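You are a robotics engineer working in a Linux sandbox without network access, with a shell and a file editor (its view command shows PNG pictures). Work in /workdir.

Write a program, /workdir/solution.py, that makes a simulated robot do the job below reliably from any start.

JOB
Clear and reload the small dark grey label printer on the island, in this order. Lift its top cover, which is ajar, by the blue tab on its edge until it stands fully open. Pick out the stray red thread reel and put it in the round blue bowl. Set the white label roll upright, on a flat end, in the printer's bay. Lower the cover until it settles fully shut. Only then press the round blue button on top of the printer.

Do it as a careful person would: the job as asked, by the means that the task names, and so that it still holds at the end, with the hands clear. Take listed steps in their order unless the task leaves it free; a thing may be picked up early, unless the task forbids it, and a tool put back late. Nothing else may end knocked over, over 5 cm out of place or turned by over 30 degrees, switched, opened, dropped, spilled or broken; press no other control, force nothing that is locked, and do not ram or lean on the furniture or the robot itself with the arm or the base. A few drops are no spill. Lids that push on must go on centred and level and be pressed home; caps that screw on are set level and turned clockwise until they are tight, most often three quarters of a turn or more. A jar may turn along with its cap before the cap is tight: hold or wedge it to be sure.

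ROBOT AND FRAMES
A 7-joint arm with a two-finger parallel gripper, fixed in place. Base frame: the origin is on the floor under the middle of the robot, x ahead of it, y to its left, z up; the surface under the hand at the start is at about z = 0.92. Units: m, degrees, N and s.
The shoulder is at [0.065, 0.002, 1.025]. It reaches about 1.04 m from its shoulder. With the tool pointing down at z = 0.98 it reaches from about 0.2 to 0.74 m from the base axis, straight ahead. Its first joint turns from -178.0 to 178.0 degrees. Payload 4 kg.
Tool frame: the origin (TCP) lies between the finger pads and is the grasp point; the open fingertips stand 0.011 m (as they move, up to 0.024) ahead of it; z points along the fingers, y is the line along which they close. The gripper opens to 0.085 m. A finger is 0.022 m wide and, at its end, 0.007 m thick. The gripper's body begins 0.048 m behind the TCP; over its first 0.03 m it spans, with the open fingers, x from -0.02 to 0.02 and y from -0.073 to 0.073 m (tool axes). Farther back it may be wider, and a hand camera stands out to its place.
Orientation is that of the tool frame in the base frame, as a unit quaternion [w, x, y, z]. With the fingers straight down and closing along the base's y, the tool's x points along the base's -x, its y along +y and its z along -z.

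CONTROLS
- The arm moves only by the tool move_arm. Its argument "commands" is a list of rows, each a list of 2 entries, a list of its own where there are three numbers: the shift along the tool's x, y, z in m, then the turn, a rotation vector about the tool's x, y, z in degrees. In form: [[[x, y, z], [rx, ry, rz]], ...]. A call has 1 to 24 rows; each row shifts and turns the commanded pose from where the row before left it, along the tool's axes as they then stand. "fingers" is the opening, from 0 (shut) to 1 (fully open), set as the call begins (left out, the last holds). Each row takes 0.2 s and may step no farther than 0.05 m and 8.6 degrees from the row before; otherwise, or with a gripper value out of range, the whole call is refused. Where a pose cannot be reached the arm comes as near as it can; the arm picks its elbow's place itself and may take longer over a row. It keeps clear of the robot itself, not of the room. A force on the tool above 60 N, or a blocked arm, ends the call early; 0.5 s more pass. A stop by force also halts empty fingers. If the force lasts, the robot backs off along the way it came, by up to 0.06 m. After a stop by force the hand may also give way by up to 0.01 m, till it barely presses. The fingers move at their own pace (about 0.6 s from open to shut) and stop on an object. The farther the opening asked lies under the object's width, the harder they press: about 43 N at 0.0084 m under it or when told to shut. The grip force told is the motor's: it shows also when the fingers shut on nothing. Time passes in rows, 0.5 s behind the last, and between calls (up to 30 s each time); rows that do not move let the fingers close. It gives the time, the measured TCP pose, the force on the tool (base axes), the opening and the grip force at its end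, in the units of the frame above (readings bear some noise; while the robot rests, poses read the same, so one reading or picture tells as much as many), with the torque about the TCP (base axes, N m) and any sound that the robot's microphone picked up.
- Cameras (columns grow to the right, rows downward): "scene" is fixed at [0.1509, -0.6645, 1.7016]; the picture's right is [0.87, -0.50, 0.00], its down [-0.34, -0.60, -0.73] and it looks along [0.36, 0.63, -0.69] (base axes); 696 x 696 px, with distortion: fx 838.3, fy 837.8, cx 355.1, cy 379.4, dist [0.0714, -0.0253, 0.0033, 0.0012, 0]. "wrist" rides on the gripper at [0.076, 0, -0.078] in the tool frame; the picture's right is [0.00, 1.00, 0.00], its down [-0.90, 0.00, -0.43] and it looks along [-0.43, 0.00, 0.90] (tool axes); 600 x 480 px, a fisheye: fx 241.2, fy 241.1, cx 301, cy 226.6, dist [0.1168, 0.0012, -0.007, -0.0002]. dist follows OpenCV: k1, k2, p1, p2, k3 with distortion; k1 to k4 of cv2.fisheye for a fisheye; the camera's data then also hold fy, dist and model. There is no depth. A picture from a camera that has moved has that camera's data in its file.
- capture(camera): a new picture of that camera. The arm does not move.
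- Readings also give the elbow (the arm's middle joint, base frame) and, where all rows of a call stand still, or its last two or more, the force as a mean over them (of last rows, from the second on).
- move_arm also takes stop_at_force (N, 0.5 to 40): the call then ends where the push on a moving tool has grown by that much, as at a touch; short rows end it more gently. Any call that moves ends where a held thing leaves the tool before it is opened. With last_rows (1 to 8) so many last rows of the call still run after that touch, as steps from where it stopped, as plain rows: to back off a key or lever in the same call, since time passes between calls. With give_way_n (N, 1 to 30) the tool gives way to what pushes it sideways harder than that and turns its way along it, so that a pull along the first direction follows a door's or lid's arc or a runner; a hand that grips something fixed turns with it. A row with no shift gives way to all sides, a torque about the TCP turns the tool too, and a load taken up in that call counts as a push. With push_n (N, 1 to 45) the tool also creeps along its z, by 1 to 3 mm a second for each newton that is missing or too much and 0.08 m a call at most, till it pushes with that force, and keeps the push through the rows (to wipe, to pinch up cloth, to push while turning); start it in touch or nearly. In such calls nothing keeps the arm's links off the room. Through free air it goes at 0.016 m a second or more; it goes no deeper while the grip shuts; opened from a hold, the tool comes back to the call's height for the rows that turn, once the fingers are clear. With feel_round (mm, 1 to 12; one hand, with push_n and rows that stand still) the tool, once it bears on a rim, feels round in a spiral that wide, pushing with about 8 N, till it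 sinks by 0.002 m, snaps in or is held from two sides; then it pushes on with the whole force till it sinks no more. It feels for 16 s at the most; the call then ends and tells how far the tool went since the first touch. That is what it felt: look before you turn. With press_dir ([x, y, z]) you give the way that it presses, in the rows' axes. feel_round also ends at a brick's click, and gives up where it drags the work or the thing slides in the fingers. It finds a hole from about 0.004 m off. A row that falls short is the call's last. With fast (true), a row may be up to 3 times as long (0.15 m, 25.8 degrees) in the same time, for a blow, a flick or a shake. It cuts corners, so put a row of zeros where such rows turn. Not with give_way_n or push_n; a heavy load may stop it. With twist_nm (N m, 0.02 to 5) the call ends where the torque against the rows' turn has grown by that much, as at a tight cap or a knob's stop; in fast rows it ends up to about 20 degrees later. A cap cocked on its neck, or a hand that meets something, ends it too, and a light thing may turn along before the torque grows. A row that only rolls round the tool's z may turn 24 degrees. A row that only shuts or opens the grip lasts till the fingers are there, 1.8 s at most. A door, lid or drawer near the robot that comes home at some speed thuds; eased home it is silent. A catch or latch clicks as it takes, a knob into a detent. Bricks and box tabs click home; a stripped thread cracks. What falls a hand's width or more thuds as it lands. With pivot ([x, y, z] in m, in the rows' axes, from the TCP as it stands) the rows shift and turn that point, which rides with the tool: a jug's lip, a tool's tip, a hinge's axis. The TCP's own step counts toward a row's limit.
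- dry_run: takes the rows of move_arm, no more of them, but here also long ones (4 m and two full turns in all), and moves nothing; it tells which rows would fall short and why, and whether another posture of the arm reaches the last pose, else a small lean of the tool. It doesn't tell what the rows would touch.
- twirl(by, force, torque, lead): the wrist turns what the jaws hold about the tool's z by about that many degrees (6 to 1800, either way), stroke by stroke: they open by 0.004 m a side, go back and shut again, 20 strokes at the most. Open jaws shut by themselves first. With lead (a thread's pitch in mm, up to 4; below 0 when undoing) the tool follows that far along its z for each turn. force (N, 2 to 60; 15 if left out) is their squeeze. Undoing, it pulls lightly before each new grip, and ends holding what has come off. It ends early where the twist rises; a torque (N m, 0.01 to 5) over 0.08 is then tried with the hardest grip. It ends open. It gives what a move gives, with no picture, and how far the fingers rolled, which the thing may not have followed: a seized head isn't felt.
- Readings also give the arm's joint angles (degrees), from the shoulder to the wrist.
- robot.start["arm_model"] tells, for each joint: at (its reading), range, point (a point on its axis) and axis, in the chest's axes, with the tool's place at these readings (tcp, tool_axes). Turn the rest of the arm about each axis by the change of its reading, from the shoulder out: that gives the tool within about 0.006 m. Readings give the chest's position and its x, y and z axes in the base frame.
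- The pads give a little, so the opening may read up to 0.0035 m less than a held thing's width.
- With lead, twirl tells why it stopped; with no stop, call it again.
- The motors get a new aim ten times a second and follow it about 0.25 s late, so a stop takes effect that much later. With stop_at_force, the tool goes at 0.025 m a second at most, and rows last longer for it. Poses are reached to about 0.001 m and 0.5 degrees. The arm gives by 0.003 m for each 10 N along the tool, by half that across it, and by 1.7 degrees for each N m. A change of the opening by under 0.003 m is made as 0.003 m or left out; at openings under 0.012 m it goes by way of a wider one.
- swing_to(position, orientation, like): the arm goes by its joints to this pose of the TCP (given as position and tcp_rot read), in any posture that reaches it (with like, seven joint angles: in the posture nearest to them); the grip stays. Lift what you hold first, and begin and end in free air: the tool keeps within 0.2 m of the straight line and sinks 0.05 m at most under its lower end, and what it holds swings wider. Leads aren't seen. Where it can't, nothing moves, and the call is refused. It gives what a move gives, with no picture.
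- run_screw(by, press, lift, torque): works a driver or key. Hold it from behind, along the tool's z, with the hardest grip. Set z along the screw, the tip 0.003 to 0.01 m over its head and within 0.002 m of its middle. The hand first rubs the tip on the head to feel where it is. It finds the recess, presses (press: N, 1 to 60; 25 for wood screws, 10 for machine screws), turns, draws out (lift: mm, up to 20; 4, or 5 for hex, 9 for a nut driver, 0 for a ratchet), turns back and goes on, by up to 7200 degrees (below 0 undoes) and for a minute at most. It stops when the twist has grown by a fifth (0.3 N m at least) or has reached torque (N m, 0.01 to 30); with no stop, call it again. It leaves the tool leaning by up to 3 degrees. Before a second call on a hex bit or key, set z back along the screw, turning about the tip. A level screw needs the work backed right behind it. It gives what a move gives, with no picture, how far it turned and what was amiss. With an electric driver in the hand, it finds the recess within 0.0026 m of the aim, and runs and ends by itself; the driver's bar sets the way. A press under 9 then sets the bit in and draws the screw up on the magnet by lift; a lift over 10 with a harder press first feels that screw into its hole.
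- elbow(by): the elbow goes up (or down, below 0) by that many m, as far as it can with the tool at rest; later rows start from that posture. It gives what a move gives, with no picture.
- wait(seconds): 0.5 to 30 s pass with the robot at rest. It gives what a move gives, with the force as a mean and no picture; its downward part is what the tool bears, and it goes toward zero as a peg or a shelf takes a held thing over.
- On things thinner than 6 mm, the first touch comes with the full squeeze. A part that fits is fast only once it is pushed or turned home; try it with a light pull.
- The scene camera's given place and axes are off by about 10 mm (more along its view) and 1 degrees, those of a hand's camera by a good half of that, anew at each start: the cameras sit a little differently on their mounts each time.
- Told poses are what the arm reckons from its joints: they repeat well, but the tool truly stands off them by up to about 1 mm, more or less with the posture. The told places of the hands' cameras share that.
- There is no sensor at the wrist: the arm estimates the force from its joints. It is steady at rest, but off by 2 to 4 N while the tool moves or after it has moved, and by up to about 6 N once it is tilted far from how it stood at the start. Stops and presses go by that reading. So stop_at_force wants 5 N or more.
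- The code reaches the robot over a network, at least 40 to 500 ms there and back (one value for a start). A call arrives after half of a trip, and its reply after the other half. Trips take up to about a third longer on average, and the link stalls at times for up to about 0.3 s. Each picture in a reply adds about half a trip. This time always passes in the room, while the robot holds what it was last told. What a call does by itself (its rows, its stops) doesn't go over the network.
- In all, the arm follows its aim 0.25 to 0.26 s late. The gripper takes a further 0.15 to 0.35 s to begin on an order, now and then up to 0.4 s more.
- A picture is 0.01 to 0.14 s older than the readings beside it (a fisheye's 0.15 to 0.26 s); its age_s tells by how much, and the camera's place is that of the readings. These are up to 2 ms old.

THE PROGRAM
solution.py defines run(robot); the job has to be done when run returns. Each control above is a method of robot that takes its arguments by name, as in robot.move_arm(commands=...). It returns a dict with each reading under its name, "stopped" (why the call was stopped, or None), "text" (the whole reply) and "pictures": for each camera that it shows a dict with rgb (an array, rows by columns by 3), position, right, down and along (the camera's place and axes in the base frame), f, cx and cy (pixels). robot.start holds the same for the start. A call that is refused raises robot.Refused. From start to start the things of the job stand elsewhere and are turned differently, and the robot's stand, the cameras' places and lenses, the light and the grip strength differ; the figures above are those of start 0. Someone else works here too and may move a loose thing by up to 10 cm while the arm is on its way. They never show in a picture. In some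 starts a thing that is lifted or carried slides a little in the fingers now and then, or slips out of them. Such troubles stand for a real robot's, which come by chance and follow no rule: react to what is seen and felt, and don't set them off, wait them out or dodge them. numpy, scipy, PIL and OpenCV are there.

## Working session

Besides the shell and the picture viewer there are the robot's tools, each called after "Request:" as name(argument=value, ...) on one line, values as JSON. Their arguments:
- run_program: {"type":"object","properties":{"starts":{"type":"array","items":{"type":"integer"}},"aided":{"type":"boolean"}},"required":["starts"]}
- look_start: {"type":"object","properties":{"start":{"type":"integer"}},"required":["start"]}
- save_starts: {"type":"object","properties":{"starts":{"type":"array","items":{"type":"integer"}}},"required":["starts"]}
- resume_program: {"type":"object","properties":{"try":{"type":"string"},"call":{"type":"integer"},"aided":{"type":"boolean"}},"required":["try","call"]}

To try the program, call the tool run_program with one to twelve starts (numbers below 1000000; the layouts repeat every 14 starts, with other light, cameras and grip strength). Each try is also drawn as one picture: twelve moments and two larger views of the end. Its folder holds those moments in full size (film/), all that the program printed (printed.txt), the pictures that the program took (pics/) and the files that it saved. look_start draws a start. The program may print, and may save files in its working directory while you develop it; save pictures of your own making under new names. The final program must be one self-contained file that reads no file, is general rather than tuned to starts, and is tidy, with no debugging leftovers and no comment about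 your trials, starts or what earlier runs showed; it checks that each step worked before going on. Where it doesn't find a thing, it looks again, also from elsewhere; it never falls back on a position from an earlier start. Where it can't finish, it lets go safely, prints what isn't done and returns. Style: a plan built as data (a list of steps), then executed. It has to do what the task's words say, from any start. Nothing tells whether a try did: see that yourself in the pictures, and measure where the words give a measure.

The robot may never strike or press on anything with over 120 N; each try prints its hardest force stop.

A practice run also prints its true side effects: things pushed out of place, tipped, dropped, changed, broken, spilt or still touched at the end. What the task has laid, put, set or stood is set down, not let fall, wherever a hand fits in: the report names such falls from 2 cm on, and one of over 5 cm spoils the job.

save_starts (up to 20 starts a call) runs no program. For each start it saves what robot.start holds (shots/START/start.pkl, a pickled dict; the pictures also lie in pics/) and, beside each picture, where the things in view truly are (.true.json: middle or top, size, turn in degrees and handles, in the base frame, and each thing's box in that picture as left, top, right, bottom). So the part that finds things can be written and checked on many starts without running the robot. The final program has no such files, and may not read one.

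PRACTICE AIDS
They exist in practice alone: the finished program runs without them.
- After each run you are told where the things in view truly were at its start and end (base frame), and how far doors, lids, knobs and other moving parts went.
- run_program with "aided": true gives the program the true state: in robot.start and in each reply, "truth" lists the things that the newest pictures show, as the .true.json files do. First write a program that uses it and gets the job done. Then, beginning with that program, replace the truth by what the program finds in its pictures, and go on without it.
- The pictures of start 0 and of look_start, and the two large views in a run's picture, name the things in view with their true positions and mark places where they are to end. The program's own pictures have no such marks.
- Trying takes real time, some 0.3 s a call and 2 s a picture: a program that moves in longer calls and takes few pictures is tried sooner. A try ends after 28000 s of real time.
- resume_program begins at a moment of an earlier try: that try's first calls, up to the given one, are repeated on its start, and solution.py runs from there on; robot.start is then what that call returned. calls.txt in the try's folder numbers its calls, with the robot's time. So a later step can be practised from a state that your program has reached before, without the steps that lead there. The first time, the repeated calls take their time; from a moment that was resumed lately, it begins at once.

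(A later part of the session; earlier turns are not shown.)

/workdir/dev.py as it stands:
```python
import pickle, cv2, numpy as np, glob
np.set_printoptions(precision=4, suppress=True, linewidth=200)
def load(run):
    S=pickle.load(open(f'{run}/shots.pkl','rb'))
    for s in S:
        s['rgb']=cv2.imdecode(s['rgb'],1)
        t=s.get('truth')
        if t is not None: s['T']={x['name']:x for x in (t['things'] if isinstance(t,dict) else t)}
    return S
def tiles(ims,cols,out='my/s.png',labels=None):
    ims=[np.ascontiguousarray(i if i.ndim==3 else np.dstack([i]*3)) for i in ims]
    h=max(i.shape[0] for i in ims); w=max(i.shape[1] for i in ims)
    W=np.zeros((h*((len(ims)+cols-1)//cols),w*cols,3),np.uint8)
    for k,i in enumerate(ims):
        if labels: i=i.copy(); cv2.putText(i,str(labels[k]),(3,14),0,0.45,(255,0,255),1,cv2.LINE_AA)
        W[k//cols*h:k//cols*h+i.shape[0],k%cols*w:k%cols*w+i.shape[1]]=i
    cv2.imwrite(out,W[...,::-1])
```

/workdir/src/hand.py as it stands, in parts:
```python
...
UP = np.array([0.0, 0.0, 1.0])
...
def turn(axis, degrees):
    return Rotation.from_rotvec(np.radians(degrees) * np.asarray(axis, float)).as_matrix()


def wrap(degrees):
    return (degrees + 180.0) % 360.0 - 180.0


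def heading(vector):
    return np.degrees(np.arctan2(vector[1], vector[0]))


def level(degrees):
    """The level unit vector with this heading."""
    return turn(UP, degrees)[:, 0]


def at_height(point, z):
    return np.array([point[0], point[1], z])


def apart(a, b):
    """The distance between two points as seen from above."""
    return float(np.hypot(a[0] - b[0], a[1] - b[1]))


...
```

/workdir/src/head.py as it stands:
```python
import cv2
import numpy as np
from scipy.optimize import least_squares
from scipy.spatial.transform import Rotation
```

View /workdir/my/s.png

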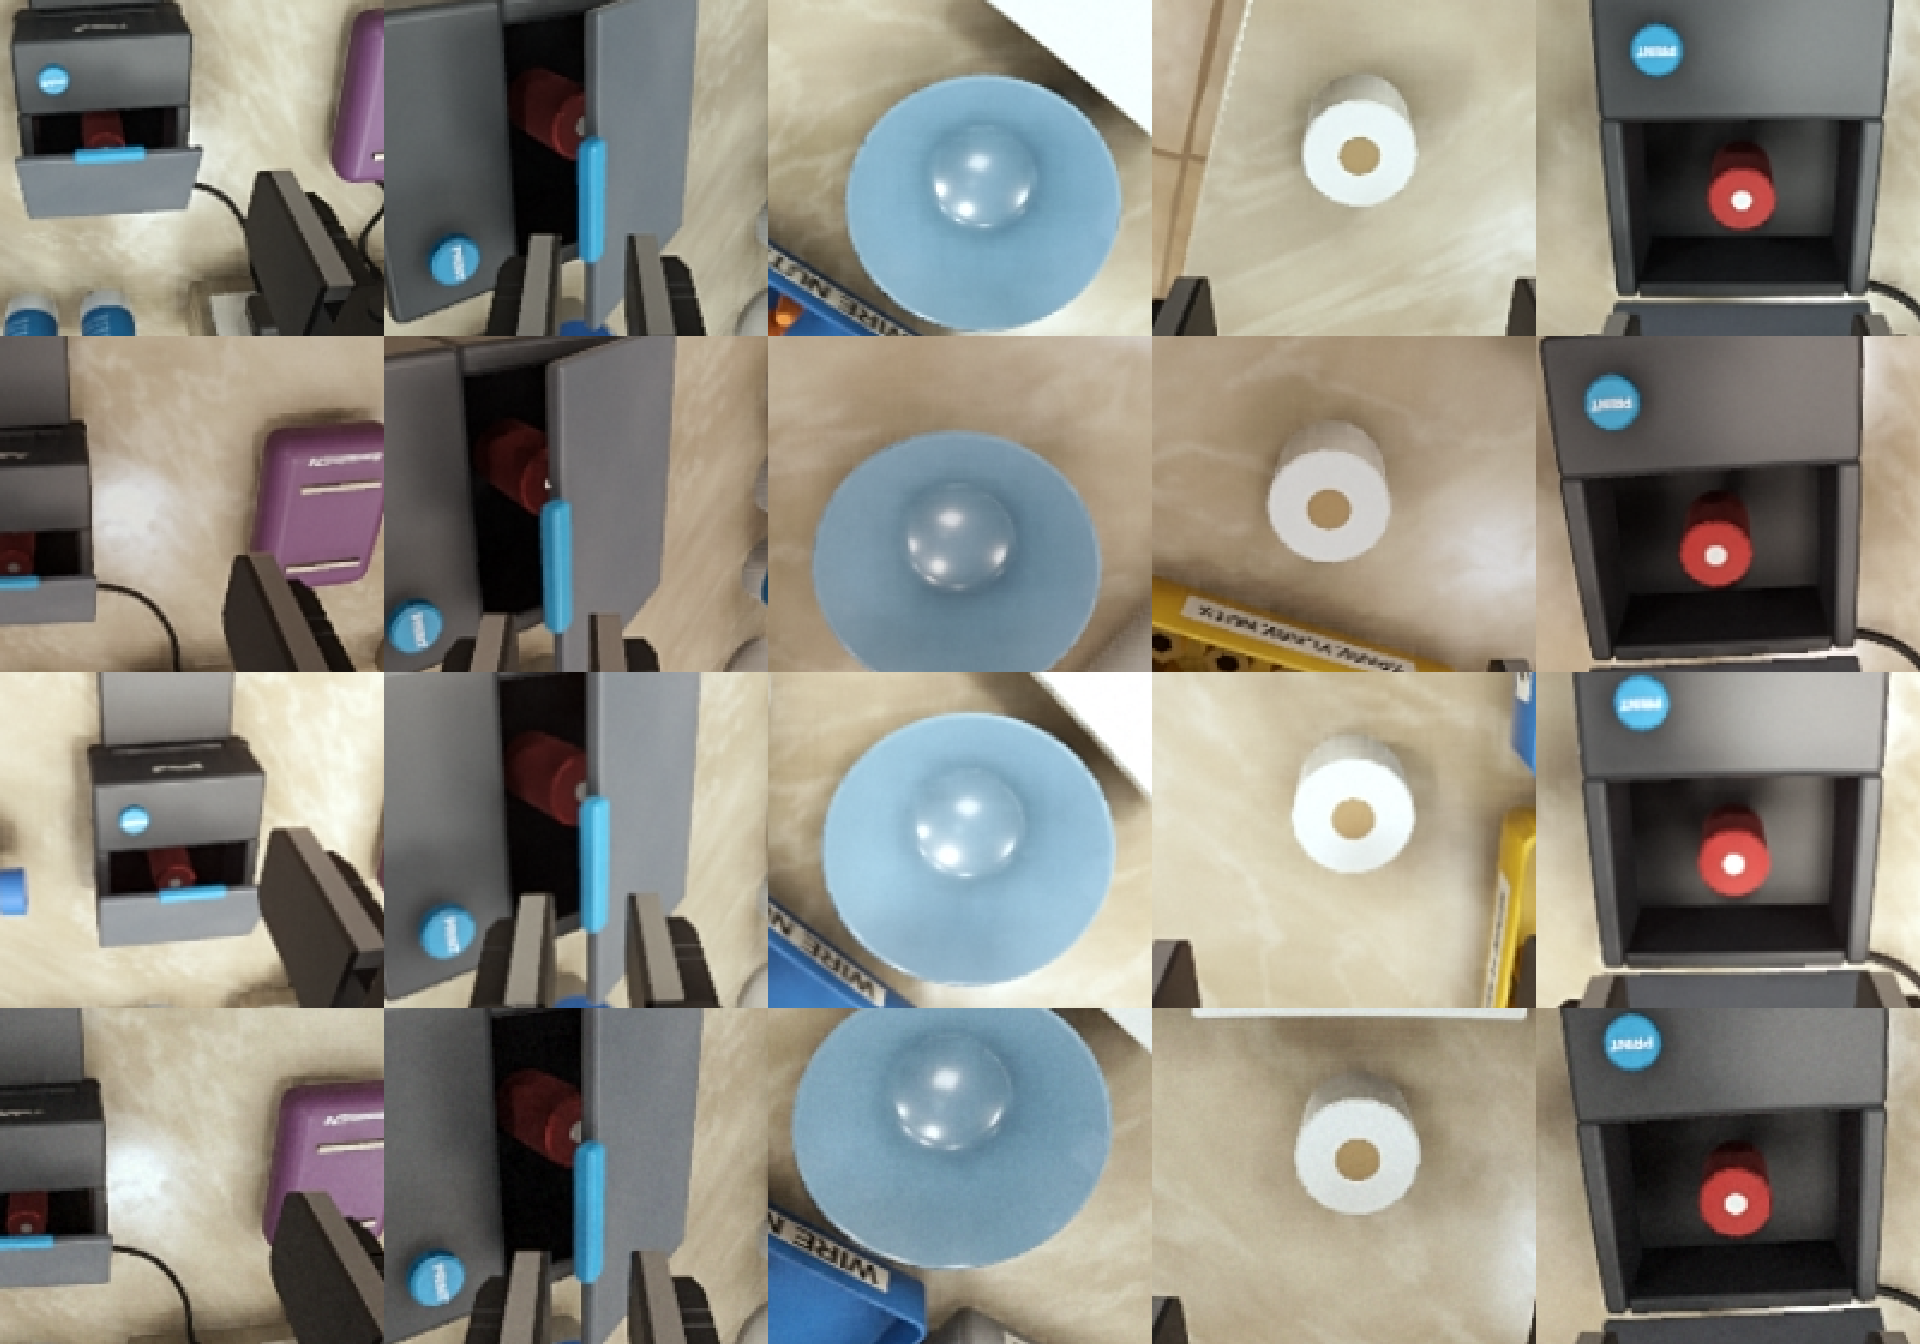

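```bash
cd /workdir; python3 - <<'E'
from dev import *
from scipy.spatial.transform import Rotation as Rot
for run in sorted(glob.glob('runs/006_*')):
    out=[]
    for s in load(run):
        n='red thread reel' if s['tag'] in('reel_grip','reel_up','bowl_held','bowl_low','reel_down') else 'label roll' if s['tag'] in('roll_grip','roll_up','bay_held','roll_down') else None
        if n and n in s['T']:
            R=Rot.from_quat(np.roll(s['quat'],-1)).as_matrix()
            out.append(f"{s['tag']}{np.round(R.T@(np.array(s['T'][n]['centre'])-s['tcp'])*1000).astype(int).tolist()}t{s['T'][n]['tilt']}")
    print(run[-7:],' '.join(out))
E
cat > src/eyes.py <<'E'


# ---------------------------------------------------------------- seeing

COUNTER = 0.92
SIDES = np.array([level(angle)[:2] for angle in range(0, 360, 15)]).T


def circle(centre, axis, radius, n=32):
    axis = axis / np.linalg.norm(axis)
    u = np.cross(axis, np.eye(3)[np.argmin(np.abs(axis))])
    u /= np.linalg.norm(u)
    angles = np.linspace(0, 2 * np.pi, n, endpoint=False)[:, None]
    return centre + radius * (np.cos(angles) * u + np.sin(angles) * np.cross(axis, u))


def cylinder(centre, axis, radius, length):
    return np.vstack([circle(centre + end * length / 2 * axis, axis, radius) for end in (-1, 1)])


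def extent(pixels):
    """How far an outline reaches in each of 24 directions; convex shapes are compared by this."""
    return (pixels @ SIDES).max(axis=0)


def rms(values):
    return float(np.sqrt(np.mean(np.square(values))))


class Blob:
    """A patch of one colour in a picture."""

    def __init__(self, outline):
        self.outline = outline
        self.extent = extent(outline)
        self.middle = 2 * SIDES @ self.extent / SIDES.shape[1]
        widths = self.extent + np.roll(self.extent, SIDES.shape[1] // 2)
        self.length, self.width = widths.max(), widths.min()


class View:
    """A picture of the fisheye hand camera. mount corrects the camera's told place and axes."""

    def __init__(self, picture, mount):
        self.picture, self.mount = picture, mount
        self.rgb = np.ascontiguousarray(picture["rgb"], np.uint8)
        self.hsv = cv2.cvtColor(cv2.GaussianBlur(self.rgb, (0, 0), 0.7), cv2.COLOR_RGB2HSV)
        self.focal = np.array([picture["f"], picture["fy"]])
        self.middle = np.array([picture["cx"], picture["cy"]])

    def pose(self):
        axes = np.array([self.picture[name] for name in ("right", "down", "along")]).T
        return (self.picture["position"] + axes @ self.mount[:3],
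                axes @ Rotation.from_rotvec(self.mount[3:]).as_matrix())

    def bend(self, angle):
        return angle * np.polyval([*self.picture["dist"][::-1], 1.0], angle ** 2)

    def project(self, points):
        eye, axes = self.pose()
        q = (points - eye) @ axes
        aside = np.maximum(np.hypot(q[..., 0], q[..., 1]), 1e-9)
        scale = self.bend(np.minimum(np.arctan2(aside, q[..., 2]), 1.5)) / aside
        return q[..., :2] * scale[..., None] * self.focal + self.middle

    def on_level(self, pixel, z):
        """The point at height z that this pixel shows."""
        eye, axes = self.pose()
        flat = (pixel - self.middle) / self.focal
        bent, angles = max(np.linalg.norm(flat), 1e-9), np.linspace(0, 1.5, 300)
        angle = np.interp(bent, self.bend(angles), angles)
        ray = axes @ np.append(flat / bent * np.sin(angle), np.cos(angle))
        return eye + ray * (z - eye[2]) / min(ray[2], -1e-3)

    def pixel_size(self, point):
        return np.linalg.norm(point - self.pose()[0]) / self.focal[0]

    def sample(self, image, points):
        """The image's values where a 2-D grid of points shows."""
        pixels = self.project(points).astype(np.float32)
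        return cv2.remap(image.astype(np.float32), pixels[..., 0], pixels[..., 1], cv2.INTER_LINEAR)

    def misfit(self, points, blob):
        return extent(self.project(points)) - blob.extent

    def blobs(self, strength):
        """The patches where strength is above zero, outlined to a third of a pixel."""
        fine = cv2.resize(strength.astype(np.float32), None, fx=3, fy=3, interpolation=cv2.INTER_LINEAR)
        outlines, nesting = cv2.findContours((fine > 0).astype(np.uint8), cv2.RETR_CCOMP, cv2.CHAIN_APPROX_SIMPLE)
        return [Blob((cv2.convexHull(outline)[:, 0] - 1) / 3.0) for i, outline in enumerate(outlines)
                if nesting[0, i, 3] < 0 and cv2.contourArea(outline) > 9 * 12]

    def channels(self):
        return np.moveaxis(self.rgb.astype(np.float32), -1, 0)

    def cyan_blobs(self):
        red, green, blue = self.channels()
        return self.blobs(np.minimum(blue - 1.35 * red - 22, green - 0.5 * (red + blue) + 4))
E
cat src/head.py src/hand.py src/eyes.py > part.py; python3 - <<'E'
from dev import *
from part import *
import itertools
runs=[load(r) for r in sorted(glob.glob('runs/006_*'))]
D=[]
def tab(piv,th,d):
    r0,r1,n0,n1,w,c=d
    P=[]
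    for sr,sy,sn in itertools.product((0,1),repeat=3):
        for k in range(3):
            e=np.full(3,c); e[k]=0
            P.append([(r0+e[0],r1-e[0])[sr],(-w+e[1],w-e[1])[sy],(n0+e[2],n1-e[2])[sn]])
    P=np.array(P)*[-1,1,1]
    return piv+P@turn([0,1,0],th).T
def button(piv,d): return cylinder(piv+[-0.106,-0.03,(d[1]+d[2])/2],UP,d[0],d[2]-d[1])
d0=np.array([0.079,0.0865,-0.001,0.004,0.02,0.001]); b0=np.array([0.009,-0.002,0.004])
M=np.zeros((len(runs),6))
for i,S in enumerate(runs):
    piv=np.array(S[1]['T']['printer lid']['pivot'])
    for s in S:
        if s['tag'] in('survey','p1','p2','p3','p4','ajar','end','pre_shut'):
            v=View(s,M[i]); B=v.cyan_blobs(); th=s['T']['printer lid']['now']
            for k,P in enumerate([tab(piv,th,d0),button(piv,b0)]):
                if k==0 and s['tag']=='pre_shut': continue
                b=min(B,key=lambda b:rms(v.misfit(P,b))); D.append((i,v,piv,th,k,b,s['tag']))
def res(x):
    M[:]=x[9:9+M.size].reshape(M.shape); off=x[9+M.size:].reshape(-1,3)
    return np.r_[np.concatenate([v.misfit(tab(piv+off[i],th,x[:6]) if k==0 else button(piv+off[i],x[6:9]),b) for i,v,piv,th,k,b,_ in D]),(M/([0.005]*3+[0.01]*3)).ravel(),off.ravel()/0.0002]
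r=least_squares(res,np.r_[d0,b0,M.ravel(),np.zeros(3*len(runs))],loss='soft_l1',f_scale=0.5,x_scale=0.001)
print(r.x[:9]); res(r.x); print(M); print(r.x[9+M.size:].reshape(-1,3))
print([(t,k,round(rms(r.fun[24*j:24*j+24]),1)) for j,(i,v,p,th,k,b,t) in enumerate(D)])
E
```

```text
_start0 reel_grip[1, -1, 24]t0 reel_up[1, -1, 25]t0 bowl_held[0, -1, 24]t0 bowl_low[0, 0, 25]t0 reel_down[0, -1, 24]t0 roll_grip[-1, -1, 22]t0
start18 reel_grip[1, 0, 23]t0 reel_up[1, 0, 23]t0 bowl_held[1, 1, 23]t0 bowl_low[1, 1, 23]t0 reel_down[2, 0, 23]t0 roll_grip[0, 1, 22]t0 roll_up[1, 1, 22]t0 bay_held[0, 0, 23]t1 roll_down[0, 1, 22]t1
start19 reel_grip[2, 0, 24]t1 reel_up[1, 1, 24]t1 bowl_held[1, 0, 24]t1 bowl_low[2, 1, 24]t1 reel_down[2, 1, 24]t1 roll_grip[-1, -1, 23]t0 roll_up[0, 0, 23]t0 bay_held[-1, 0, 22]t1 roll_down[0, 1, 23]t0
_start8 reel_grip[1, 1, 24]t0 reel_up[1, 2, 25]t0 bowl_held[1, 2, 23]t1 bowl_low[1, 1, 24]t1 reel_down[1, 1, 23]t1 roll_grip[-1, -1, 22]t0 roll_up[-1, -1, 23]t0 bay_held[-2, 1, 28]t0 roll_down[-1, 1, 28]t0
[ 0.0799  0.0877 -0.0009  0.0055  0.0203  0.0016  0.0092 -0.0011  0.0015]
[[-0.0028 -0.0032 -0.014  -0.0101 -0.0056  0.0087]
 [ 0.0049 -0.0084 -0.0012  0.0005  0.0084  0.0057]
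 [-0.0019  0.0032 -0.0036  0.002  -0.0007  0.0134]
 [-0.002  -0.0005  0.0054 -0.0032 -0.0023 -0.0028]]
[[-0.0006  0.     -0.    ]
 [ 0.0001 -0.0009 -0.0001]
 [-0.0003 -0.0006  0.0025]
 [-0.0002 -0.0011  0.    ]]
[('survey', 0, 0.5), ('survey', 1, 0.3), ('p1', 0, 0.4), ('p1', 1, 0.7), ('p2', 0, 0.6), ('p2', 1, 0.5), ('p3', 0, 0.3), ('p3', 1, 0.2), ('p4', 0, 0.5), ('p4', 1, 0.5), ('survey', 0, 0.3), ('survey', 1, 1.3), ('p1', 0, 0.4), ('p1', 1, 0.2), ('p2', 0, 0.6), ('p2', 1, 0.6), ('p3', 0, 0.5), ('p3', 1, 0.2), ('p4', 0, 0.5), ('p4', 1, 0.4), ('pre_shut', 1, 0.8), ('ajar', 0, 0.7), ('ajar', 1, 2.4), ('end', 0, 0.5), ('end', 1, 0.3), ('survey', 0, 0.4), ('survey', 1, 1.6), ('p1', 0, 0.6), ('p1', 1, 0.4), ('p2', 0, 0.5), ('p2', 1, 0.4), ('p3', 0, 0.3), ('p3', 1, 0.4), ('p4', 0, 0.8), ('p4', 1, 0.5), ('pre_shut', 1, 0.5), ('ajar', 0, 0.7), ('ajar', 1, 3.3), ('end', 0, 0.5), ('end', 1, 0.2), ('survey', 0, 0.3), ('survey', 1, 0.4), ('p1', 0, 0.3), ('p1', 1, 0.4), ('p2', 0, 0.5), ('p2', 1, 0.4), ('p3', 0, 0.3), ('p3', 1, 0.4), ('p4', 0, 0.5), ('p4', 1, 0.4), ('pre_shut', 1, 0.5), ('ajar', 0, 0.6), ('ajar', 1, 2.1), ('end', 0, 0.4), ('end', 1, 0.3)]
```

```bash
cd /workdir; python3 - <<'E'
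from dev import *
from part import *
ims=[]
for run in sorted(glob.glob('runs/006_*'))[1:]:
    for s in load(run):
        if s['tag'] in('survey','p1','p2','p4','ajar','end'):
            v=View(s,np.zeros(6)); B=v.cyan_blobs()
            u=v.project(np.array(s['T']['print button']['centre'])*0.5+0.5*np.array(s['T']['printer lid']['handles'][0])).astype(int)-45
            k=3.5
            im=cv2.resize(s['rgb'][u[1]:u[1]+90,u[0]:u[0]+90],None,fx=k,fy=k,interpolation=cv2.INTER_CUBIC)
            for b in B: cv2.polylines(im,[np.round(((b.outline-u+0.5)*k-0.5)*8).astype(np.int32)],True,(255,255,0),1,cv2.LINE_AA,3)
            ims.append(im)
tiles(ims,6)
E
```

```text
(no output)
```

View /workdir/my/s.png

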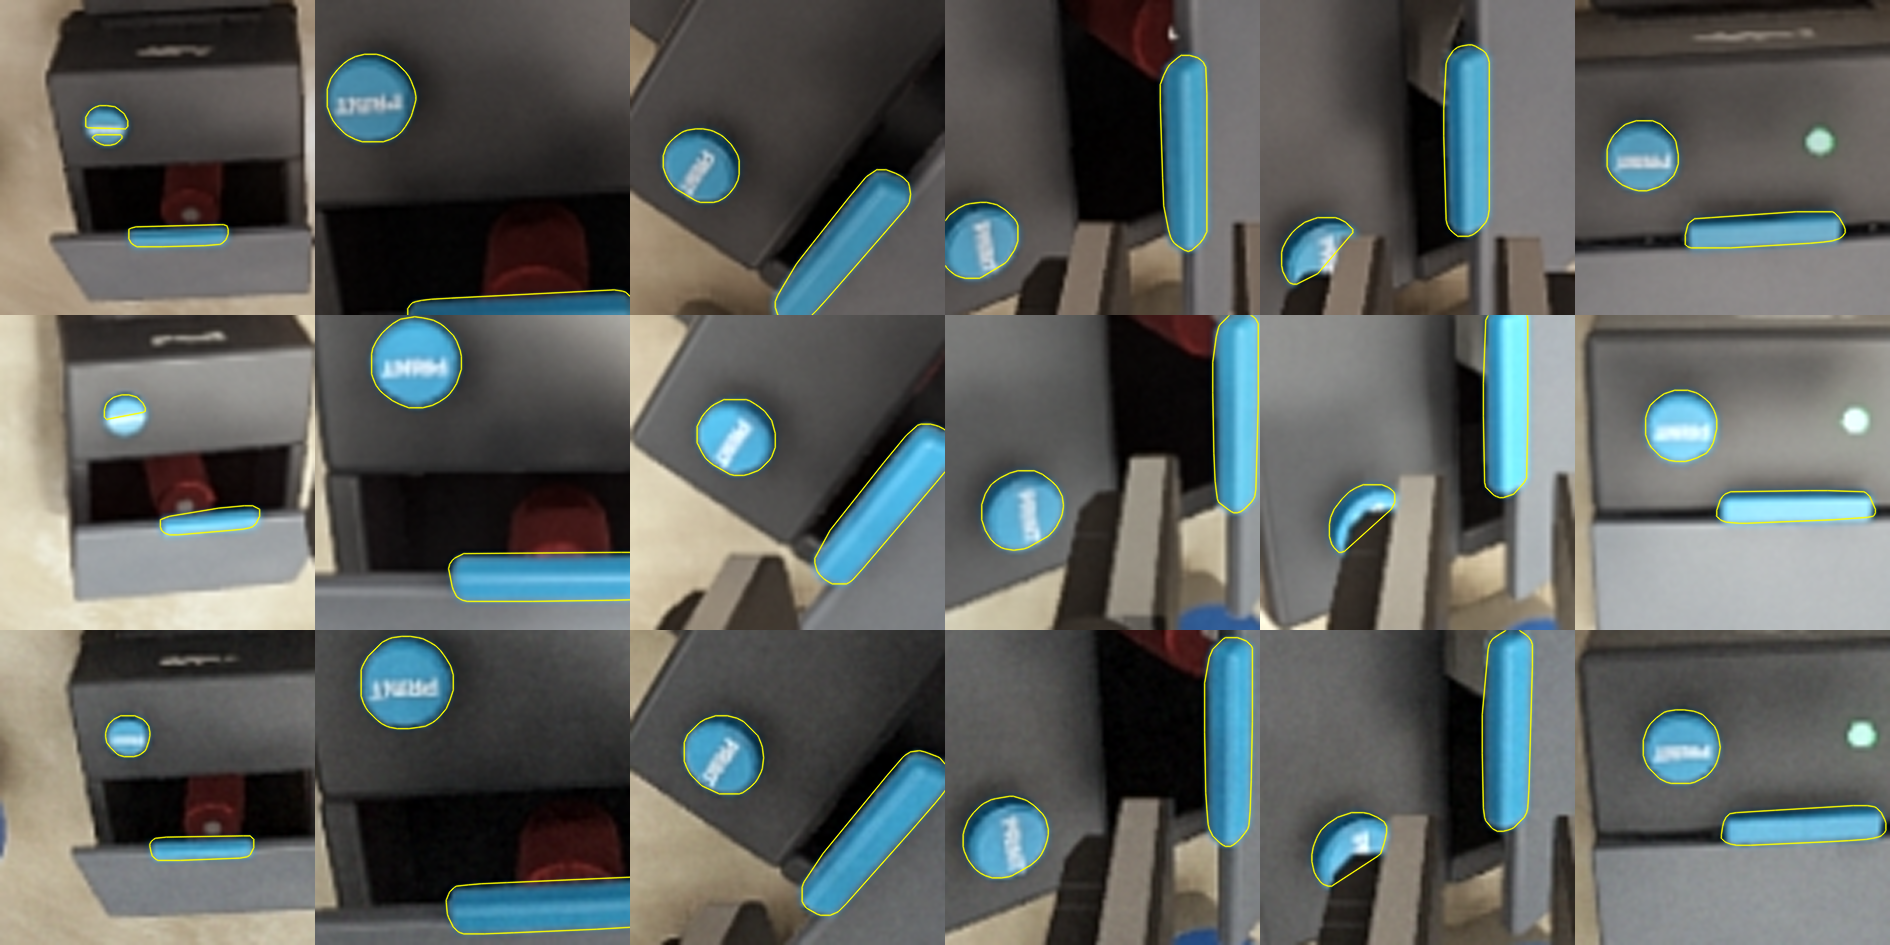

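```bash
cd /workdir; python3 - <<'E'
s=open('src/eyes.py').read()
s=s[:s.index("    def cyan_blobs(self):")]
s+='''    def cyan_blobs(self):
        red, green, blue = self.channels()
        strength = np.minimum(blue - 1.35 * red - 22, green - 0.5 * (red + blue) + 4)
        over_lettering = cv2.getStructuringElement(cv2.MORPH_ELLIPSE, (5, 5))
        return self.blobs(cv2.morphologyEx(strength, cv2.MORPH_CLOSE, over_lettering))

    def red_blobs(self):
        red, green, blue = self.channels()
        return self.blobs(np.minimum(red - 1.5 * green - 6, 0.13 * red + 4 - np.abs(green - blue)))

    def core_blobs(self):
        """Tan patches with white all round them: the card core in the end of the roll."""
        red, _, blue = self.channels()
        hsv, cores = self.hsv.astype(np.float32), []
        for blob in self.blobs(0.8 * red - blue):
            if blob.length > 80:
                continue
            spokes = blob.outline[np.argmax(blob.outline @ SIDES, axis=0)] - blob.middle
            core, rim = (self.pick(hsv, blob.middle + share * spokes[None])[0] for share in (0.4, 1.85))
            hue, colour, light = np.median(core, axis=0)
            if (8 < hue < 30 and 60 < colour < 170 and np.percentile(rim[:, 1], 90) < 0.55 * colour
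                    and 0.5 < light / max(np.median(rim[:, 2]), 1.0) < 1.0
                    and np.percentile(rim[:, 2], 10) > 0.85 * light):
                cores.append(blob)
        return cores


# ---------------------------------------------------------------- the printer

ACROSS = np.array([0.0, 1.0, 0.0])
HINGE_HEIGHT = 0.063
BUTTON = np.array([-0.106, -0.030, 0.003])      # middle of its top, in the printer's frame
BAY = np.array([-0.043, 0.0, -0.051])           # middle of its floor
TAB_OUT, TAB_TOP, TAB_UNDER = 0.084, 0.0055, -0.001
BUTTON_SHAPE = cylinder(BUTTON - 0.002 * UP, UP, 0.0091, 0.004)
TAB_SHAPE = np.array([[-TAB_OUT, 0.0, 0.0022] + np.array([x, y, z]) * ([0.0024, 0.0188, 0.0017] + 0.0015 * face)
                      for x in (-1, 1) for y in (-1, 1) for z in (-1, 1) for face in np.eye(3)])


class Printer:
    """The printer's frame lies on the middle of the hinge: x to the back, y to the left, z up."""

    def __init__(self, hinge, yaw, cover):
        self.hinge, self.yaw, self.cover = np.array(hinge), yaw, cover
        self.axes = turn(UP, yaw)

    def point(self, local):
        return self.hinge + np.asarray(local) @ self.axes.T

    def on_cover(self, local, angle):
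        return self.point(np.asarray(local) @ turn(ACROSS, angle).T)

    def shapes(self):
        return self.point(BUTTON_SHAPE), self.on_cover(TAB_SHAPE, self.cover)

    def has_in_bay(self, point):
        x, y, z = (point - self.hinge) @ self.axes - BAY
        return abs(x) < 0.037 and abs(y) < 0.045 and z < 0.05

    def sightings(self, view, within):
        """(view, part, blob) for the button (part 0) and the tab (part 1) where they are expected."""
        blobs, found = view.cyan_blobs(), []
        for part, shape in enumerate(self.shapes()):
            errors = [rms(view.misfit(shape, blob)) * view.pixel_size(shape[0]) for blob in blobs]
            if blobs and min(errors) < within:
                found.append((view, part, blobs[int(np.argmin(errors))]))
        return found

    def cover_seen(self, view):
        """The cover's angle in this view, or None if the tab doesn't show."""
        angles = np.arange(-4.0, 116.0, 0.25)
        expected = np.array([extent(view.project(self.on_cover(TAB_SHAPE, angle))) for angle in angles])
        error, angle = min(((rms(row - blob.extent), angle) for blob in view.cyan_blobs()
                            for row, angle in zip(expected, angles) if abs(row[0] - blob.extent[0]) < 8),
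                           default=(np.inf, None))
        return angle if error < 2.0 else None

    def lamp_lit(self, view):
        deck = np.stack(np.meshgrid(np.arange(-0.125, -0.09, 0.001), np.arange(-0.015, 0.045, 0.001),
                                    [-0.003]), axis=-1)[:, :, 0]
        red, green, _ = np.moveaxis(view.sample(view.rgb, self.point(deck)), -1, 0)
        return np.count_nonzero((green > red + 10) & (green > np.median(green) + 60)) > 8


def fit_printer(guess, sightings, mount=None):
    """The printer that explains the sightings best, and the error left in pixels.

    With mount given, the camera's seat on the hand is fitted as well, in place."""
    def errors(x):
        printer = Printer(x[:3] / 1000, x[3], x[4])
        expected = [[(printer.hinge[2] - COUNTER - HINGE_HEIGHT) / 0.0015]]
        if mount is not None:
            mount[:] = x[5:] / 1000
            expected += [mount[:3] / 0.006, mount[3:] / 0.01]
        shapes = printer.shapes()
        return np.concatenate([0.5 * view.misfit(shapes[part], blob) for view, part, blob in sightings] + expected)

    start = np.r_[guess.hinge * 1000, guess.yaw, guess.cover, [] if mount is None else mount * 1000]
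    x = least_squares(errors, start, loss="soft_l1", f_scale=0.5, max_nfev=40).x
    return Printer(x[:3] / 1000, x[3], x[4]), 2 * rms(errors(x)[:SIDES.shape[1] * len(sightings)])


def spot_printer(view):
    """The printer, from a round and a bar-shaped blue patch that stand like its button and tab."""
    blobs, guesses = view.cyan_blobs(), []
    for button in blobs:
        place = view.on_level(button.middle, COUNTER + HINGE_HEIGHT + BUTTON[2])
        if not 0.013 < button.length * view.pixel_size(place) < 0.025 or button.width < 0.55 * button.length:
            continue
        for tab in (blob for blob in blobs if blob.length > 2.2 * blob.width):
            for angle in range(0, 111, 5):
                offset = turn(ACROSS, angle) @ [-TAB_OUT, 0.0, 0.0] - BUTTON
                seen = view.on_level(tab.middle, place[2] + offset[2]) - place
                if abs(np.linalg.norm(seen) - np.linalg.norm(offset)) < 0.012:
                    yaw = wrap(heading(seen) - heading(offset))
                    guess = Printer(place - turn(UP, yaw) @ BUTTON, yaw, angle)
                    guesses.append((rms(view.misfit(guess.shapes()[1], tab)), guess,
                                    [(view, 0, button), (view, 1, tab)]))
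    if not guesses:
        return None
    printer, error = fit_printer(*min(guesses, key=lambda guess: guess[0])[1:])
    return printer if error < 1.2 else None


# ---------------------------------------------------------------- the loose things

BOWL_RADIUS, BOWL_HEIGHT, BOWL_FLOOR = 0.054, 0.056, 0.006


def spot_bowl(view):
    """The middle of the pale blue bowl's rim, or None."""
    pale = cv2.inRange(view.hsv, (92, 32, 80), (112, 128, 255)) / 255.0
    rim, steps = COUNTER + BOWL_HEIGHT, np.arange(-0.4, 0.4, 0.004)
    ground = at_height(view.pose()[0], rim) + np.stack(np.meshgrid(steps, steps, [0.0]), axis=-1)[:, :, 0]
    radius = 0.004 * np.hypot(*np.mgrid[-17:18, -17:18])
    inside, outside = (radius > 0.03) & (radius < 0.05), (radius > 0.058) & (radius < 0.068)
    score = cv2.filter2D(view.sample(pale, ground), -1, inside / inside.sum() - outside / outside.sum())
    if score.max() < 0.4:
        return None
    centre = ground.reshape(-1, 3)[np.argmax(score)]
    spokes, radii = circle(np.zeros(3), UP, 1.0, 72), np.arange(0.03, 0.075, 0.0005)
    for _ in range(2):
        along = view.sample(pale, centre + spokes[:, None] * radii[:, None])
        drop = cv2.filter2D(along, -1, np.r_[np.ones(8), -np.ones(8)][None] / 8)
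        edge = (centre + spokes * radii[np.argmax(drop, axis=1), None])[drop.max(axis=1) > 0.6, :2]
        if len(edge) < 30:
            return None
        fit = least_squares(lambda c: np.linalg.norm(edge - c, axis=1) - BOWL_RADIUS, centre[:2],
                            loss="cauchy", f_scale=0.002)
        centre = at_height(fit.x, rim)
    return centre if np.count_nonzero(np.abs(fit.fun) < 0.005) >= 36 else None


class Thing:
    """A short cylinder, the reel or the roll, at a place and with its axis in some direction."""

    name = radius = None
    length = 0.04

    def __init__(self, centre, axis=UP):
        self.centre, self.axis = np.array(centre, float), axis / np.linalg.norm(axis)

    @property
    def upright(self):
        return abs(self.axis[2]) > 0.85

    @property
    def half_height(self):
        return self.length / 2 * abs(self.axis[2]) + self.radius * np.hypot(*self.axis[:2])

    def body(self, margin=0.0):
        return cylinder(self.centre, self.axis, self.radius + margin, self.length + 2 * margin)

    @classmethod
    def spot(cls, view, z, near=None):
        """(place, blob) for each patch that could be this thing with its middle at about height z."""
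        found = []
        for blob in cls.blobs(view):
            place = at_height(view.on_level(blob.middle, z + cls.seen_above), z)
            size = view.pixel_size(place + cls.seen_above * UP)
            if cls.could_be(blob.length * size, blob.width * size) and (near is None or apart(place, near) < 0.15):
                found.append((place, blob))
        return sorted(found, key=lambda item: -item[1].width if near is None else apart(item[0], near))

    @classmethod
    def fit(cls, near, sightings):
        """The pose that explains (view, blob) pairs best, and the error left in pixels."""
        def posed(x):
            return cls(x[:3] / 100, x[3:])

        def errors(x):
            thing = posed(x)
            return np.concatenate([view.misfit(thing.shape(view), blob) for view, blob in sightings]
                                  + [[10 * (np.linalg.norm(x[3:]) - 1)]])

        best = min((least_squares(errors, np.r_[near * 100, axis], loss="soft_l1", f_scale=0.7, max_nfev=30)
                    for axis in (UP, level(0), level(45), level(90), level(135))), key=lambda fit: fit.cost)
        return posed(best.x), rms(best.fun)

    def shifted_to(self, view):
        """This thing moved sideways to where the view shows it, or None if it doesn't show like that."""
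        for _, blob in self.spot(view, self.centre[2], self.centre)[:1]:
            def moved(x):
                return type(self)(at_height(x / 100, self.centre[2]), self.axis)

            fit = least_squares(lambda x: view.misfit(moved(x).shape(view), blob), self.centre[:2] * 100,
                                loss="soft_l1", f_scale=0.7)
            if rms(fit.fun) * view.pixel_size(moved(fit.x).centre) < self.tolerance:
                return moved(fit.x)
        return None


class Reel(Thing):
    name, radius, seen_above, tolerance = "reel", 0.014, 0.0, 0.003
    blobs = staticmethod(View.red_blobs)

    @staticmethod
    def could_be(length, width):
        return length < 0.065 and 0.02 < width < 0.045

    def shape(self, view):
        return self.body()


class Roll(Thing):
    name, radius, seen_above, tolerance = "roll", 0.022, 0.02, 0.0015
    blobs = staticmethod(View.core_blobs)

    @staticmethod
    def could_be(length, width):
        return 0.011 < length < 0.026 and width > 0.25 * length

    def shape(self, view):
        end = np.sign(self.axis @ (view.pose()[0] - self.centre)) * self.length / 2
        return circle(self.centre + end * self.axis, self.axis, 0.008)


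def clutter(views, points, ignore=None):
    """For each point of a 2-D grid, from 0 to 1: how sure the views are that it isn't bare counter."""
    scores = []
    for view in views:
        counter = cv2.inRange(view.hsv, (8, 18, 95), (35, 115, 255)) > 0
        white = cv2.inRange(view.hsv, (0, 0, 170), (180, 30, 255)) > 0
        edges = cv2.dilate(cv2.Canny(view.rgb, 90, 170), np.ones((5, 5), np.uint8)) > 0
        busy = np.where(edges | ~(counter | white), 1.0, np.where(counter, 0.0, 0.2)).astype(np.float32)
        if ignore is not None:
            cv2.fillConvexPoly(busy, cv2.convexHull(view.project(ignore).astype(np.int32)), 0.0)
        scores.append(1.0 - view.sample(1.0 - busy, points))
    return np.min(scores, axis=0)
'''
s=s.replace('''        pixels = self.project(points).astype(np.float32)
        return cv2.remap(image.astype(np.float32), pixels[..., 0], pixels[..., 1], cv2.INTER_LINEAR)
''','''        return self.pick(image.astype(np.float32), self.project(points))

    @staticmethod
    def pick(image, pixels):
        return cv2.remap(image, pixels.astype(np.float32), None, cv2.INTER_LINEAR)
''')
open('src/eyes.py','w').write(s)
E
cat src/head.py src/hand.py src/eyes.py > part.py; cat > t_off.py <<'E'
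from dev import *
from part import *
import time
for run in sorted(glob.glob('runs/006_*')):
    S={s['tag']:s for s in load(run) if s['cam']=='wrist'}
    m=np.zeros(6); V={k:View(s,m) for k,s in S.items()}
    piv=np.array(S['p1']['T']['printer lid']['pivot'])
    t=time.time(); p=spot_printer(V['survey']); print(run,'spot',(p.hinge-piv)*1000,round(p.yaw,1),round(p.cover,1),round(time.time()-t,2))
    si=[]
    for k in ('p1','p2','p3','p4'):
        si+=p.sightings(V[k],0.02); p,e=fit_printer(p,si,m); 
    print('  fit',len(si),(p.hinge-piv)*1000,round(p.yaw,2),round(p.cover,2),round(e,2),m*1000,round(time.time()-t,2))
    print('  cover',[(k,p.cover_seen(V[k]),S[k]['T']['printer lid']['now'],int(p.lamp_lit(V[k]))) for k in ('open','bay','roll_done','pre_shut','ajar','shut','end') if k in V])
    out=[]
    for k in ('survey','survey2','bowl','bowl_held','bowl_low','reel_done'):
        b=spot_bowl(V[k]); out.append((k,None if b is None else np.round((b-S['bowl']['T']['dessert coupe']['centre'])[:2]*1000,1).tolist()))
    print('  bowl',out)
    for cls,name,ks in [(Reel,'red thread reel',('open','bay','reel','reel_at','reel_done')),(Roll,'label roll',('survey','survey2','roll','roll_low','roll_at','roll_done','pre_shut'))]:
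        out=[]
        for k in ks:
            if k not in V or name not in S[k]['T']: continue
            c=np.array(S[k]['T'][name]['centre']); f=cls.spot(V[k],c[2]); th=cls(c).shifted_to(V[k])
            out.append((k,len(f),None if th is None else np.round((th.centre-c)[:2]*1000,1).tolist()))
        print('  ',cls.name,out)
    c=np.array(S['bay']['T']['red thread reel']['centre']); t=time.time()
    th,e=Reel.fit(c+0.005,[(V[k],Reel.spot(V[k],c[2],c)[0][1]) for k in('open','bay')]); print('   reel fit',(th.centre-c)*1000,th.axis,round(e,2),round(time.time()-t,2))
    if 'roll_done' in V:
        c=np.array(S['roll_done']['T']['label roll']['centre'])
        th,e=Roll.fit(c+0.005,[(V[k],Roll.spot(V[k],c[2],c)[0][1]) for k in('roll_done','pre_shut')]); print('   roll fit',(th.centre-c)*1000,th.axis,round(e,2))
E
python3 t_off.py 2>&1 | sed 's/np.float64//g'
```

```text
runs/006_start0 spot [ 0.0131  1.4029 -0.1989] -1.9 22.5 0.03
  fit 8 [-0.4408 -0.1094 -0.3033] -0.15 25.19 0.47 [ -3.2156  -2.2498 -14.5349  -4.2555  -2.7661   3.7343] 0.14
  cover [('open', None, 109.8, 0), ('bay', None, 109.8, 0)]
  bowl [('survey', None), ('survey2', [-1.9, 2.3]), ('bowl', [-0.5, 0.7]), ('bowl_held', [-0.8, 1.5]), ('bowl_low', [-0.8, 1.7]), ('reel_done', [-1.2, 1.2])]
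   reel [('open', 1, [0.5, 0.3]), ('bay', 1, [-0.4, 0.7]), ('reel', 1, [0.1, -0.2]), ('reel_at', 1, None), ('reel_done', 1, [0.4, 0.2])]
   roll [('survey', 1, None), ('survey2', 1, [1.6, 0.9]), ('roll', 1, [0.3, 0.2]), ('roll_low', 1, [-0.2, 0.3]), ('roll_at', 1, [-1.0, 0.4])]
   reel fit [ 0.0951  0.3871 -0.9596] [ 0.0022 -0.0056 -1.    ] 0.46 0.12
runs/006_start18 spot [ 9.9232 -6.7881 -0.0278] 1.5 25.5 0.01
  fit 8 [-0.0541 -0.9187 -1.0252] 0.01 25.74 0.43 [ 4.3215 -7.7407 -1.7199  3.8213 12.5604 10.538 ] 0.1
  cover [('open', None, 109.4, 0), ('bay', None, 109.4, 0), ('roll_done', None, 109.4, 0), ('pre_shut', (110.25), 109.4, 0), ('ajar', (14.25), 13.1, 0), ('shut', (1.5), -0.0, 0), ('end', (1.5), -0.0, 1)]
  bowl [('survey', [-1.7, 2.8]), ('survey2', [-0.1, 1.2]), ('bowl', [0.3, 0.7]), ('bowl_held', [-0.4, 1.1]), ('bowl_low', [-0.7, 0.6]), ('reel_done', [-0.2, 0.9])]
   reel [('open', 1, [0.0, -0.7]), ('bay', 2, [0.8, -0.7]), ('reel', 1, [2.9, -1.2]), ('reel_at', 1, None), ('reel_done', 1, [0.8, -1.2])]
   roll [('survey', 1, [-1.1, 4.2]), ('survey2', 1, [-0.0, 1.0]), ('roll', 1, [0.0, -0.7]), ('roll_low', 1, [-0.4, -0.5]), ('roll_at', 1, [-0.4, -1.3]), ('roll_done', 1, [0.4, -1.4]), ('pre_shut', 1, [1.4, -0.3])]
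   reel fit [ 0.3525 -0.4721  0.9871] [-0.0083  0.0085 -0.9999] 0.41 0.14
   roll fit [ 0.9476  0.1999 -1.6194] [-0.0007 -0.0731  0.9973] 0.25
runs/006_start19 spot [-3.746   5.0157 -0.2896] 1.6 25.2 0.01
  fit 8 [-0.4563 -0.7837  2.2397] -0.06 25.49 0.4 [-2.2837  3.4877 -4.4184  1.7481  1.0211 16.8197] 0.1
  cover [('open', None, 108.1, 0), ('bay', None, 108.1, 0), ('roll_done', None, 108.1, 0), ('pre_shut', None, 108.1, 0), ('ajar', (11.25), 10.8, 0), ('shut', (1.0), -0.0, 0), ('end', (1.75), -0.0, 1)]
  bowl [('survey', [0.5, -4.4]), ('survey2', [1.2, -3.1]), ('bowl', [-0.0, -0.8]), ('bowl_held', [-1.0, -0.4]), ('bowl_low', [-1.2, -0.2]), ('reel_done', [-0.0, -0.7])]
   reel [('open', 1, [-2.1, -1.7]), ('bay', 1, [2.1, -0.6]), ('reel', 1, [3.6, -0.7]), ('reel_at', 1, None), ('reel_done', 1, [0.9, -2.5])]
   roll [('survey', 1, None), ('survey2', 1, None), ('roll', 1, [-1.7, -0.7]), ('roll_low', 1, [-1.8, -0.9]), ('roll_at', 1, [-3.4, -0.4]), ('roll_done', 1, [0.5, -0.8]), ('pre_shut', 1, [-1.5, -1.4])]
   reel fit [-0.0919 -0.3969  5.1136] [-0.0266  0.0104  0.9996] 0.48 0.16
   roll fit [-3.5119  4.3048  3.2969] [ 0.1507 -0.2519  0.956 ] 0.62
runs/006_start8 spot [-0.3181  1.8174  0.1719] 0.5 25.6 0.02
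  fit 8 [-0.523  -0.4969 -0.6832] 0.42 25.84 0.34 [-2.7057  0.073   4.5046  0.3464  2.6555 -3.0978] 0.09
  cover [('open', None, 108.3, 0), ('bay', None, 108.3, 0), ('roll_done', None, 108.3, 0), ('pre_shut', None, 108.3, 0), ('ajar', (13.5), 12.4, 0), ('shut', (1.0), -0.0, 0), ('end', (1.25), -0.0, 1)]
  bowl [('survey', None), ('survey2', [-3.0, 0.7]), ('bowl', [-2.4, 1.0]), ('bowl_held', [-1.8, -0.0]), ('bowl_low', [-2.1, 0.5]), ('reel_done', [-2.1, 0.5])]
   reel [('open', 1, [-0.3, -1.5]), ('bay', 1, [0.0, -0.4]), ('reel', 1, [1.3, -1.3]), ('reel_at', 1, None), ('reel_done', 1, [-1.1, -1.1])]
   roll [('survey', 1, None), ('survey2', 1, [-1.3, -0.4]), ('roll', 1, [-0.3, -2.0]), ('roll_low', 1, [-0.9, -0.5]), ('roll_at', 1, [-1.2, -0.9]), ('roll_done', 1, [-0.2, -1.1]), ('pre_shut', 2, [0.6, -1.0])]
   reel fit [-0.1996 -0.7088  0.9301] [-0.0045 -0.0035  1.    ] 0.51 0.13
   roll fit [-0.6014  2.4766 -0.8097] [ 0.0417 -0.191   0.9807] 0.39
```

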